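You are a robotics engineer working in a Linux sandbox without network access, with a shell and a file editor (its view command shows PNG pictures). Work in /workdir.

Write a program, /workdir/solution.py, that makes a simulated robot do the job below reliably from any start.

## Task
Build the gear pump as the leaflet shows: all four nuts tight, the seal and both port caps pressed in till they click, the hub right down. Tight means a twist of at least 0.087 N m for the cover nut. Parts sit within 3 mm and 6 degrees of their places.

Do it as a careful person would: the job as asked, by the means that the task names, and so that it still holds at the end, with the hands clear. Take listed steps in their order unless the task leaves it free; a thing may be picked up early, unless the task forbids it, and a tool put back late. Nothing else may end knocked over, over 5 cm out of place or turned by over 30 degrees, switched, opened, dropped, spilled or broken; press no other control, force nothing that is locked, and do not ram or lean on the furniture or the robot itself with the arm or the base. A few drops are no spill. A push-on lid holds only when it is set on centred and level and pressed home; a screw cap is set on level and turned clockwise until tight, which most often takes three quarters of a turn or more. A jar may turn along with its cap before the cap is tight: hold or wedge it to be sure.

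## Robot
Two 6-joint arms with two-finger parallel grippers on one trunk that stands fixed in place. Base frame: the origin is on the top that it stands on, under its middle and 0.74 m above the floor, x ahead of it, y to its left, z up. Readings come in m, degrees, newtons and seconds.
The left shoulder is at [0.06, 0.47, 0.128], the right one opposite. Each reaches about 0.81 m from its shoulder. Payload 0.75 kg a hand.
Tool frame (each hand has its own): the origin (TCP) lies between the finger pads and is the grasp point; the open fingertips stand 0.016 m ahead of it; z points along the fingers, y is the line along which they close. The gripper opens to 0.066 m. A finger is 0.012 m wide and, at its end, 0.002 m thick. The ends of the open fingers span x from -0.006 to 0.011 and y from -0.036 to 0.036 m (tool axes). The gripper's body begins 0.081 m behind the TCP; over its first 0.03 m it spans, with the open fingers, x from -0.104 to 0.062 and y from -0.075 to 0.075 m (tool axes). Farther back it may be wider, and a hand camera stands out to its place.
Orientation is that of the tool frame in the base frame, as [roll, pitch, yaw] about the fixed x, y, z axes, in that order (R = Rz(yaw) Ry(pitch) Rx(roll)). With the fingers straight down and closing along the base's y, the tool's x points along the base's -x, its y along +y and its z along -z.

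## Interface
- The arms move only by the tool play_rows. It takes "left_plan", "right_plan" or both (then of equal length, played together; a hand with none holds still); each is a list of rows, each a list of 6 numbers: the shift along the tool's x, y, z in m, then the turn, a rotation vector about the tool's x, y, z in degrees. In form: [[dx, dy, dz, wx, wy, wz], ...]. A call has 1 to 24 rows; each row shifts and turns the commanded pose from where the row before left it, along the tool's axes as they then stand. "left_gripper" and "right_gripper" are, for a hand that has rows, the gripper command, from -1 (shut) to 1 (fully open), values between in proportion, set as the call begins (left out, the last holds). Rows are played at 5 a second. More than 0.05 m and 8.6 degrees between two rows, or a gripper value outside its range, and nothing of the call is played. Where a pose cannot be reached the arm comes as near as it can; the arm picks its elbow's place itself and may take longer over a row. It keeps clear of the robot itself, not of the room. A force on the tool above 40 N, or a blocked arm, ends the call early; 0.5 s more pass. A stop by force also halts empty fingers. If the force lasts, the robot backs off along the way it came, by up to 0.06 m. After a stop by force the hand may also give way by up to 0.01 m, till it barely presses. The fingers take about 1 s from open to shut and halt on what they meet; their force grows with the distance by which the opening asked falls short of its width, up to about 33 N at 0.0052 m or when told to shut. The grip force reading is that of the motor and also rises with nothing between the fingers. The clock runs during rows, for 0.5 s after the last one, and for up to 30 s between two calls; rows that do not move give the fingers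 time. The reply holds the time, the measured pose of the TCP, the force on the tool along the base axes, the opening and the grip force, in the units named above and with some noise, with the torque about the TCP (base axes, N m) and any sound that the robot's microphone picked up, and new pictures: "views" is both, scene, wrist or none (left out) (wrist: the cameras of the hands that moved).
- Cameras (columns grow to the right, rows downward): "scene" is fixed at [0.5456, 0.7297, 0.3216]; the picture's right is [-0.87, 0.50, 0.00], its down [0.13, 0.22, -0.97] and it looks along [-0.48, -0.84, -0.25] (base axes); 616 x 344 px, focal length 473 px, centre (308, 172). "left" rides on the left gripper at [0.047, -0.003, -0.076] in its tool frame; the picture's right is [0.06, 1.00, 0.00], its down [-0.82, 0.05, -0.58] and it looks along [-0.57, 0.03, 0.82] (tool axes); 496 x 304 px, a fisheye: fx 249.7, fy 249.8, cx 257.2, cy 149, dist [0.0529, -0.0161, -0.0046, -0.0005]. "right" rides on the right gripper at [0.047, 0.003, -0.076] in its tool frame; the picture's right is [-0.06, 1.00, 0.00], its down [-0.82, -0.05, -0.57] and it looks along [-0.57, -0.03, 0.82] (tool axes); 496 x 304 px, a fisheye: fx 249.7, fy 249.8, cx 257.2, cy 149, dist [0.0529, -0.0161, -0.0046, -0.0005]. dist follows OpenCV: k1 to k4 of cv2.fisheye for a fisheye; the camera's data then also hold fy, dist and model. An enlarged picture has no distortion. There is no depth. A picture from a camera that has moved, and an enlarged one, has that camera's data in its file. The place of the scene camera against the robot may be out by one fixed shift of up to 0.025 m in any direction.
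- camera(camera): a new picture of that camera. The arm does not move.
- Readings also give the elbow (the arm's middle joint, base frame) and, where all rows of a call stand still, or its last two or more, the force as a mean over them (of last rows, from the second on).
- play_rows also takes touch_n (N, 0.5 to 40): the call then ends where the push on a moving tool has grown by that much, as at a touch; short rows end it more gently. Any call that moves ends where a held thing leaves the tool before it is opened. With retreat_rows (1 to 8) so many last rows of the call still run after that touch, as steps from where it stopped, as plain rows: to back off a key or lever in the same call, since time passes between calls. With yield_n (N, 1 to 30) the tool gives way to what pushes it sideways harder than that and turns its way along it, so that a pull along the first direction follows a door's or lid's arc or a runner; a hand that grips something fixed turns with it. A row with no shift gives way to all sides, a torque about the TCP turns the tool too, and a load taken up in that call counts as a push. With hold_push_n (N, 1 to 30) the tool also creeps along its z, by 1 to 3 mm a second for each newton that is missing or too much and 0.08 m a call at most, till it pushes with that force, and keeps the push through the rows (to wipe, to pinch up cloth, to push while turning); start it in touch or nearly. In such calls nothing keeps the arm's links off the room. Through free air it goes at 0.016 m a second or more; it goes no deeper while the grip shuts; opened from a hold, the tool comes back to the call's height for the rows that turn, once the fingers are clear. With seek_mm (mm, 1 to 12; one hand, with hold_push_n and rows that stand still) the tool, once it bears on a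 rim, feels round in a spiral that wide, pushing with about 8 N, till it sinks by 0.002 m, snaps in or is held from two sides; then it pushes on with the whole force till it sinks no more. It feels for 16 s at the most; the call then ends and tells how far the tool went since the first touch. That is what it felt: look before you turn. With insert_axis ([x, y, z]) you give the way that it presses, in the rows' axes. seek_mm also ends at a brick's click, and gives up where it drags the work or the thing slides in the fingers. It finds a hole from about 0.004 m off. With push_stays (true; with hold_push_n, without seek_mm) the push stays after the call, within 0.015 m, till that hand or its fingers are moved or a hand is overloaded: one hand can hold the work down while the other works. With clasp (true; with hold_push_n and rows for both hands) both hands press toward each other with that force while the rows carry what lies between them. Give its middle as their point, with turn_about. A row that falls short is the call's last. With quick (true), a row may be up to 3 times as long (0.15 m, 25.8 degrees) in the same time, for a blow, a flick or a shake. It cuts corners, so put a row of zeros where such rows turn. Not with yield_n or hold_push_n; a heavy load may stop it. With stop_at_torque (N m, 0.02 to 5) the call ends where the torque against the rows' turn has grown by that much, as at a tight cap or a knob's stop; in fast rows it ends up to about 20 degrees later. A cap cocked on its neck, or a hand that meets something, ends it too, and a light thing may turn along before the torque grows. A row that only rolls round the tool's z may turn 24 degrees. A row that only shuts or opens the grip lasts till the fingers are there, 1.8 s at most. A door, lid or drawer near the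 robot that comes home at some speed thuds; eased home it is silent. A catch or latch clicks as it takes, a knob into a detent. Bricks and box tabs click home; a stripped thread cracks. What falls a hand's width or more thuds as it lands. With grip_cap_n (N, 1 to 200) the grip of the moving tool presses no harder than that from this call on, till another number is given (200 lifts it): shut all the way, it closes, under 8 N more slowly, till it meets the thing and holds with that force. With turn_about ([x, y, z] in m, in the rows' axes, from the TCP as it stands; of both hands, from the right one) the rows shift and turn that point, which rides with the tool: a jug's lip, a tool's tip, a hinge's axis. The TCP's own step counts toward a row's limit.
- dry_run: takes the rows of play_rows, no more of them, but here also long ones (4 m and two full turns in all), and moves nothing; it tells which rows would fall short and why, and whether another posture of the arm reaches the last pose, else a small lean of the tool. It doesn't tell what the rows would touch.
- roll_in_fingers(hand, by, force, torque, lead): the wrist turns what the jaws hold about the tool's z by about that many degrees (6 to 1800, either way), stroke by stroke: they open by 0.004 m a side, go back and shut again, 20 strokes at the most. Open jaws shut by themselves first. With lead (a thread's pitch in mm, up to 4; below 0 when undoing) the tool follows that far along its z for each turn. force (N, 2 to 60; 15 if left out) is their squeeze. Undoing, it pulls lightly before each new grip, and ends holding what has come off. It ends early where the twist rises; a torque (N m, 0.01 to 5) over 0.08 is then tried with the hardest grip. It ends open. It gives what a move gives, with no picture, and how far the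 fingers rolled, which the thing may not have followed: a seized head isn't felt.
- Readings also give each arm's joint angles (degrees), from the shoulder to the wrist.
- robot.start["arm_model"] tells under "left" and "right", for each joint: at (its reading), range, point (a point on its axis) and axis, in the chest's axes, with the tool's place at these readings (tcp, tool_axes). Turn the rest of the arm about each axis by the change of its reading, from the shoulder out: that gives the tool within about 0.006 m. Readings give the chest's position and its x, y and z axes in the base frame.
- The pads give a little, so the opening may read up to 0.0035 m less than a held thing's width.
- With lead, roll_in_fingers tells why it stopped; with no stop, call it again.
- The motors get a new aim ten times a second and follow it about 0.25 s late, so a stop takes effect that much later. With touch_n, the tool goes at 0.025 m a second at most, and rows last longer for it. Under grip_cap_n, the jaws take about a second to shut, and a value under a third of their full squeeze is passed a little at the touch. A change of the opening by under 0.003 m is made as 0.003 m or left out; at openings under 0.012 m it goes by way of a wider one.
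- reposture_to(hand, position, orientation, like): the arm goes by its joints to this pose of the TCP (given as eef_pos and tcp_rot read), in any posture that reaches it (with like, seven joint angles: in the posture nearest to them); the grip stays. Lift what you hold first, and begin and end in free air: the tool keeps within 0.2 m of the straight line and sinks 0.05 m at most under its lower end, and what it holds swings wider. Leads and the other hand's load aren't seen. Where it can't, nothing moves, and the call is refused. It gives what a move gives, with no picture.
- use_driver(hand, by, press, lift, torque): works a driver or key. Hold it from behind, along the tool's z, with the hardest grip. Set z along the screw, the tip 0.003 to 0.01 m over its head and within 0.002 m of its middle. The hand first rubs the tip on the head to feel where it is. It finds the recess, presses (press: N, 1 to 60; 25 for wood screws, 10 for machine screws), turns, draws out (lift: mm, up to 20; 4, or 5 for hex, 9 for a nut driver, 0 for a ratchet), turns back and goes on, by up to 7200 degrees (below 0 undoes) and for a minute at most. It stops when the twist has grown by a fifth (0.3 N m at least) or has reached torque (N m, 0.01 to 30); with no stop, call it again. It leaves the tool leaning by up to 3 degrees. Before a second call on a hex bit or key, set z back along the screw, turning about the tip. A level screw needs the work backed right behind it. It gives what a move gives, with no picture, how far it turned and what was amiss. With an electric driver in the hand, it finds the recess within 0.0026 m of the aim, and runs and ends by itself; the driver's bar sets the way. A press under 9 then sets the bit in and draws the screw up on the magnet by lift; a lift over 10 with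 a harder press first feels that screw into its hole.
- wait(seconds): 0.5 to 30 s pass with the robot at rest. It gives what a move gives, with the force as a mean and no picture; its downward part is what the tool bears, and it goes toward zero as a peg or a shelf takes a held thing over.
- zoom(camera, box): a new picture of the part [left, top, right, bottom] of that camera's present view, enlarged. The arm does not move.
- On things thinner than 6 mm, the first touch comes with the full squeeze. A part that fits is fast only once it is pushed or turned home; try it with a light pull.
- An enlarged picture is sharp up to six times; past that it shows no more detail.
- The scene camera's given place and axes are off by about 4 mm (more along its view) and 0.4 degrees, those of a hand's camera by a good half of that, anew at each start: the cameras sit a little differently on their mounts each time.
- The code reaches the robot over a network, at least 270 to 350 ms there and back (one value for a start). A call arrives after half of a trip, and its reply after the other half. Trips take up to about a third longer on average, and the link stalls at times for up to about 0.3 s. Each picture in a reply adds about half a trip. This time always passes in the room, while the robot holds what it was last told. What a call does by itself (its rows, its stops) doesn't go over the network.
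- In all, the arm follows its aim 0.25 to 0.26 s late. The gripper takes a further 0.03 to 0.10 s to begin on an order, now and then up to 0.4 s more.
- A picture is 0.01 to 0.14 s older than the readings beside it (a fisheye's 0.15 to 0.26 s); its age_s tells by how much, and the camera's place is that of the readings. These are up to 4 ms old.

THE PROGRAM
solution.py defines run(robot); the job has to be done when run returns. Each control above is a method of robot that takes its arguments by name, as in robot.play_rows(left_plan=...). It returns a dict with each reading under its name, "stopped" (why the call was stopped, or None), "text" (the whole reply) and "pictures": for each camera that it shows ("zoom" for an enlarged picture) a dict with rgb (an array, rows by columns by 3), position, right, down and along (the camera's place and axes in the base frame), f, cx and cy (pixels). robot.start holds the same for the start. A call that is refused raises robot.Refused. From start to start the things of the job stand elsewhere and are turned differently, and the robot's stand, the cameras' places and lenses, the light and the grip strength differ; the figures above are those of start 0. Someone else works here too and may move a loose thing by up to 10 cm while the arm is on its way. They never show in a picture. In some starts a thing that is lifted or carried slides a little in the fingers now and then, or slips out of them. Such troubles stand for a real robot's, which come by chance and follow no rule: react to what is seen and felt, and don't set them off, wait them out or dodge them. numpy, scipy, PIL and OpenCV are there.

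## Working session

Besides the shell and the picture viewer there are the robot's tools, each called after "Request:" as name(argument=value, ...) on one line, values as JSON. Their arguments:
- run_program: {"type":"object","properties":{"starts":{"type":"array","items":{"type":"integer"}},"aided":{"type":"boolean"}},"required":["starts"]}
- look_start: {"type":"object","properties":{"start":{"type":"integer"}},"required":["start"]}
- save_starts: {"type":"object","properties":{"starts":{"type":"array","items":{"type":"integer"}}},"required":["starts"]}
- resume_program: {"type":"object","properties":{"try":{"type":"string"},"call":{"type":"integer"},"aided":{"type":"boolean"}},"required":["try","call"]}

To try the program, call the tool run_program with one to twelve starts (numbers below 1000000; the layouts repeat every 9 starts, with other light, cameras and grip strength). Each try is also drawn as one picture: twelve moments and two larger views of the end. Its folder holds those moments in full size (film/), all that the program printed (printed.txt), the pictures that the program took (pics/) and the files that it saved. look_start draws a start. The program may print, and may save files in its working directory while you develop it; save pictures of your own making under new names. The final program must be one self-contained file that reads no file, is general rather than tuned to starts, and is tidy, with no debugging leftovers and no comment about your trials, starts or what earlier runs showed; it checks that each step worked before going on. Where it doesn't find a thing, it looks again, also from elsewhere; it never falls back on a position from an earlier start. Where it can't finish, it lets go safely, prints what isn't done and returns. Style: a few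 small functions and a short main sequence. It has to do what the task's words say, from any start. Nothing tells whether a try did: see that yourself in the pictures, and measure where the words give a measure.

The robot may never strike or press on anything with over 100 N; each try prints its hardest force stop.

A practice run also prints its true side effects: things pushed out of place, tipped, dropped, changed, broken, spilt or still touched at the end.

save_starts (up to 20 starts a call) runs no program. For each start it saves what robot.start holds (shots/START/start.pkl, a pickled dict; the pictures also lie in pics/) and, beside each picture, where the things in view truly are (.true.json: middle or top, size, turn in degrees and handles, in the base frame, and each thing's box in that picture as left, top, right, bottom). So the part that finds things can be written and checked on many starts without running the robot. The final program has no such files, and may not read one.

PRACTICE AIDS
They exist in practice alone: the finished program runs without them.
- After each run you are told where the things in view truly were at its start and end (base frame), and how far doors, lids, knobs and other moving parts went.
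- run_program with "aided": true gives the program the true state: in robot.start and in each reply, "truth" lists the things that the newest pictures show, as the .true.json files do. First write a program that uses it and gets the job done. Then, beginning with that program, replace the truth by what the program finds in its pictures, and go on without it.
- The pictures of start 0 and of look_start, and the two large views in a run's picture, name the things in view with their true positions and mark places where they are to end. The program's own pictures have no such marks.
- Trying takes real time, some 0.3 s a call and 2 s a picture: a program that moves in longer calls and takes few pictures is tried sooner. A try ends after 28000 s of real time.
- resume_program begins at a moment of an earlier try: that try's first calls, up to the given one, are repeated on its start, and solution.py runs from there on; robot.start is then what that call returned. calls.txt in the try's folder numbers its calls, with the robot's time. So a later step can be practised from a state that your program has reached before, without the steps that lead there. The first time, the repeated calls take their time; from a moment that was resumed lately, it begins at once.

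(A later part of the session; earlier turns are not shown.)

View /tmp/a.png

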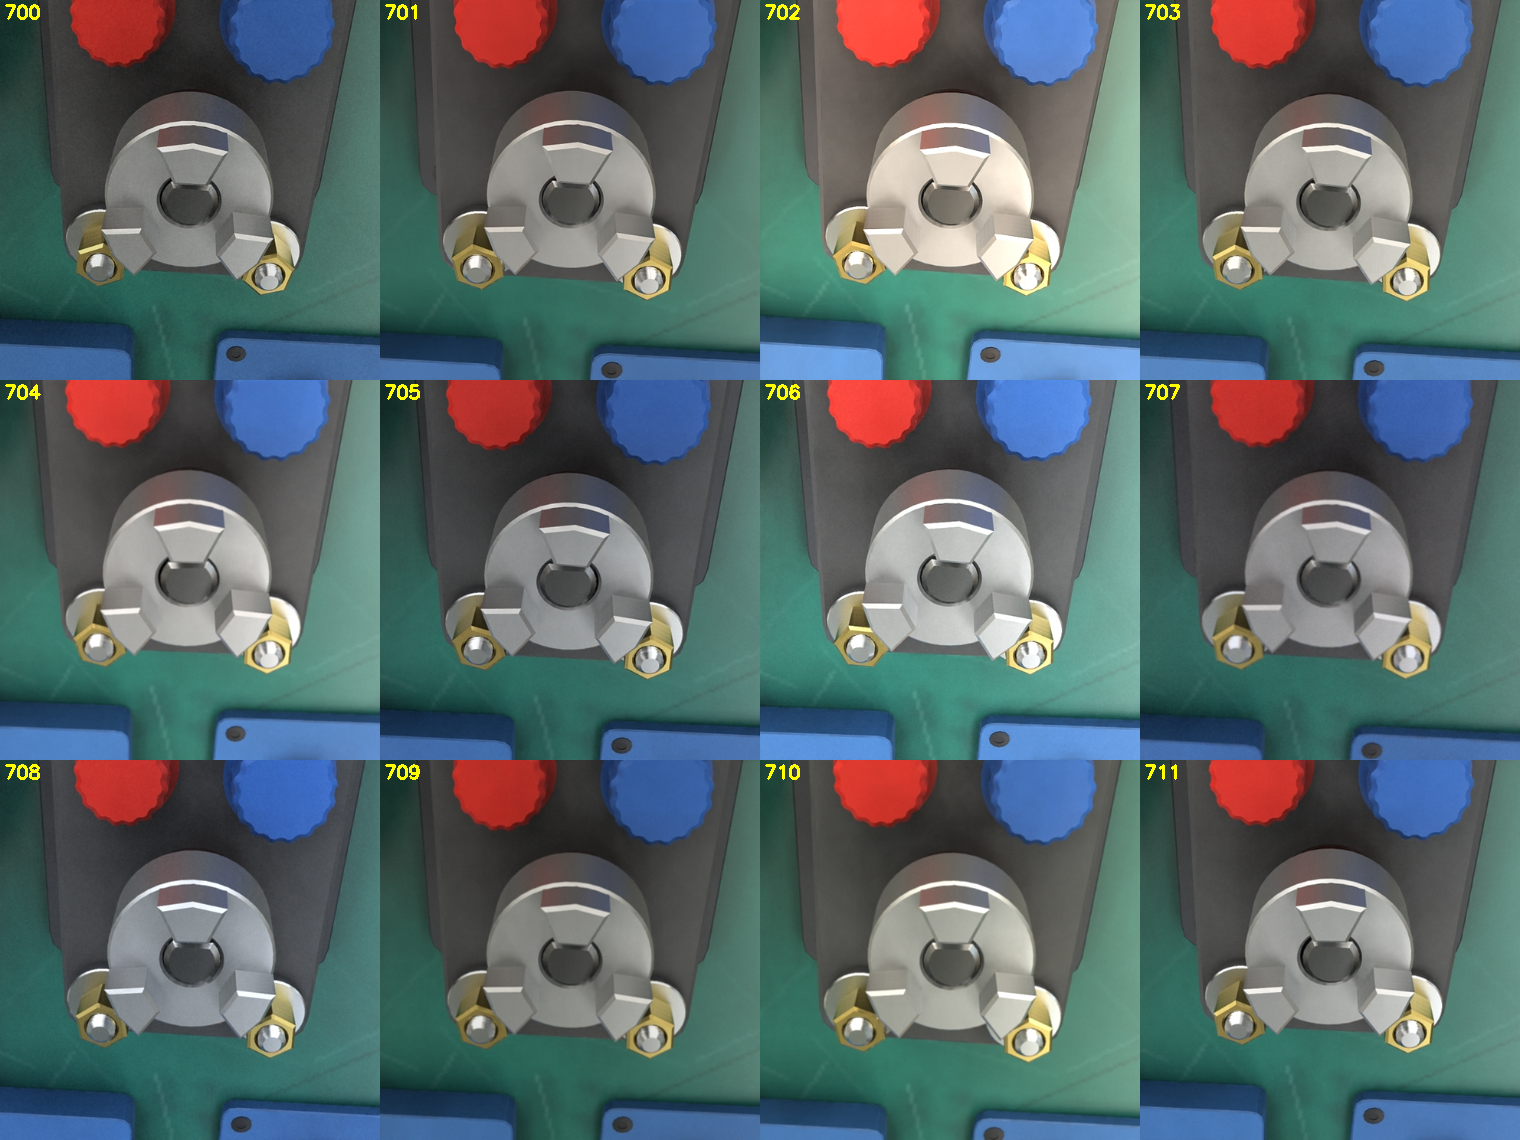

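View /tmp/b.png

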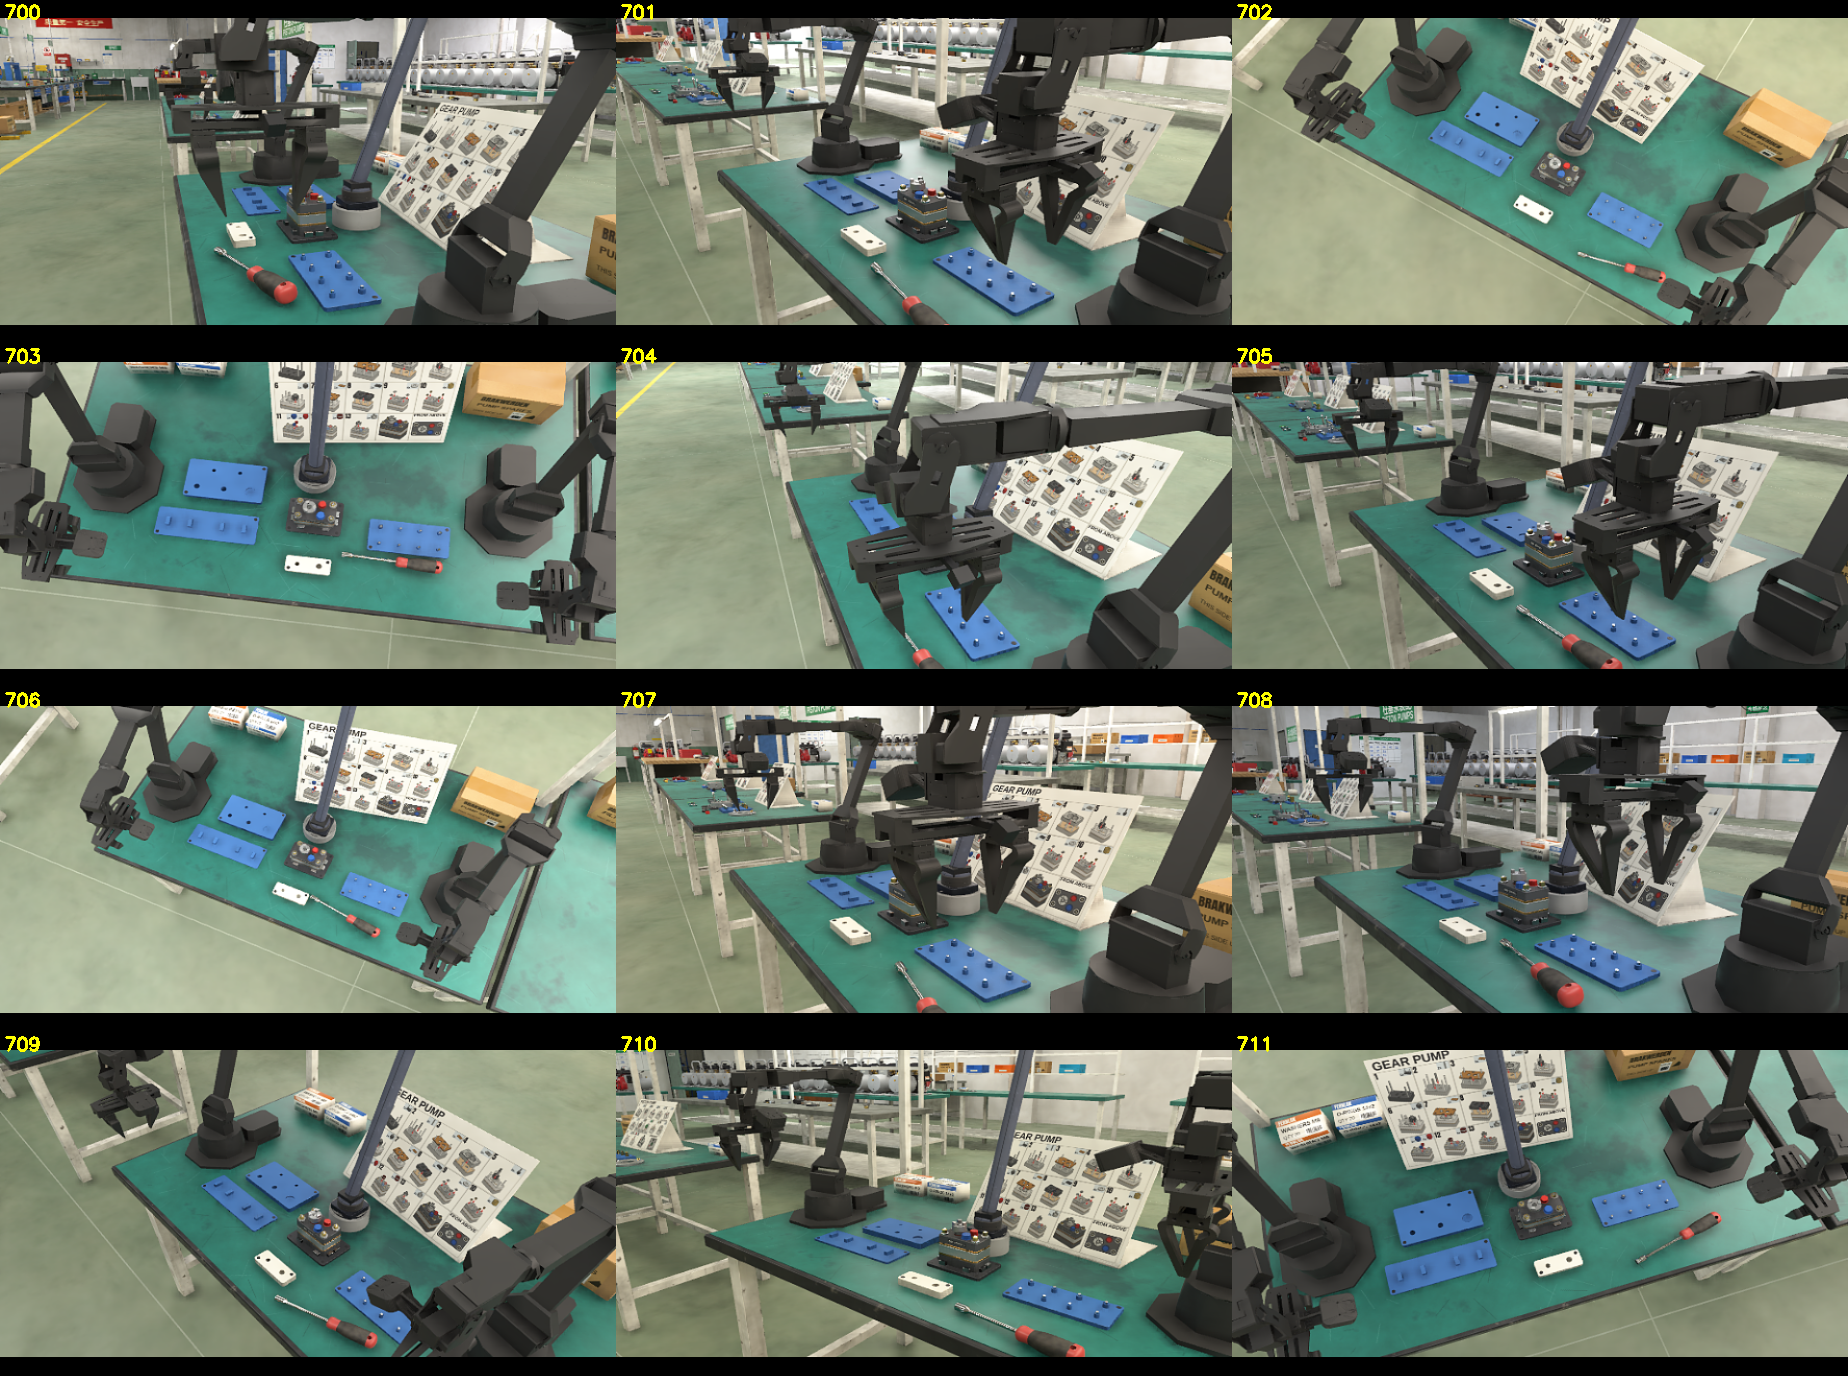

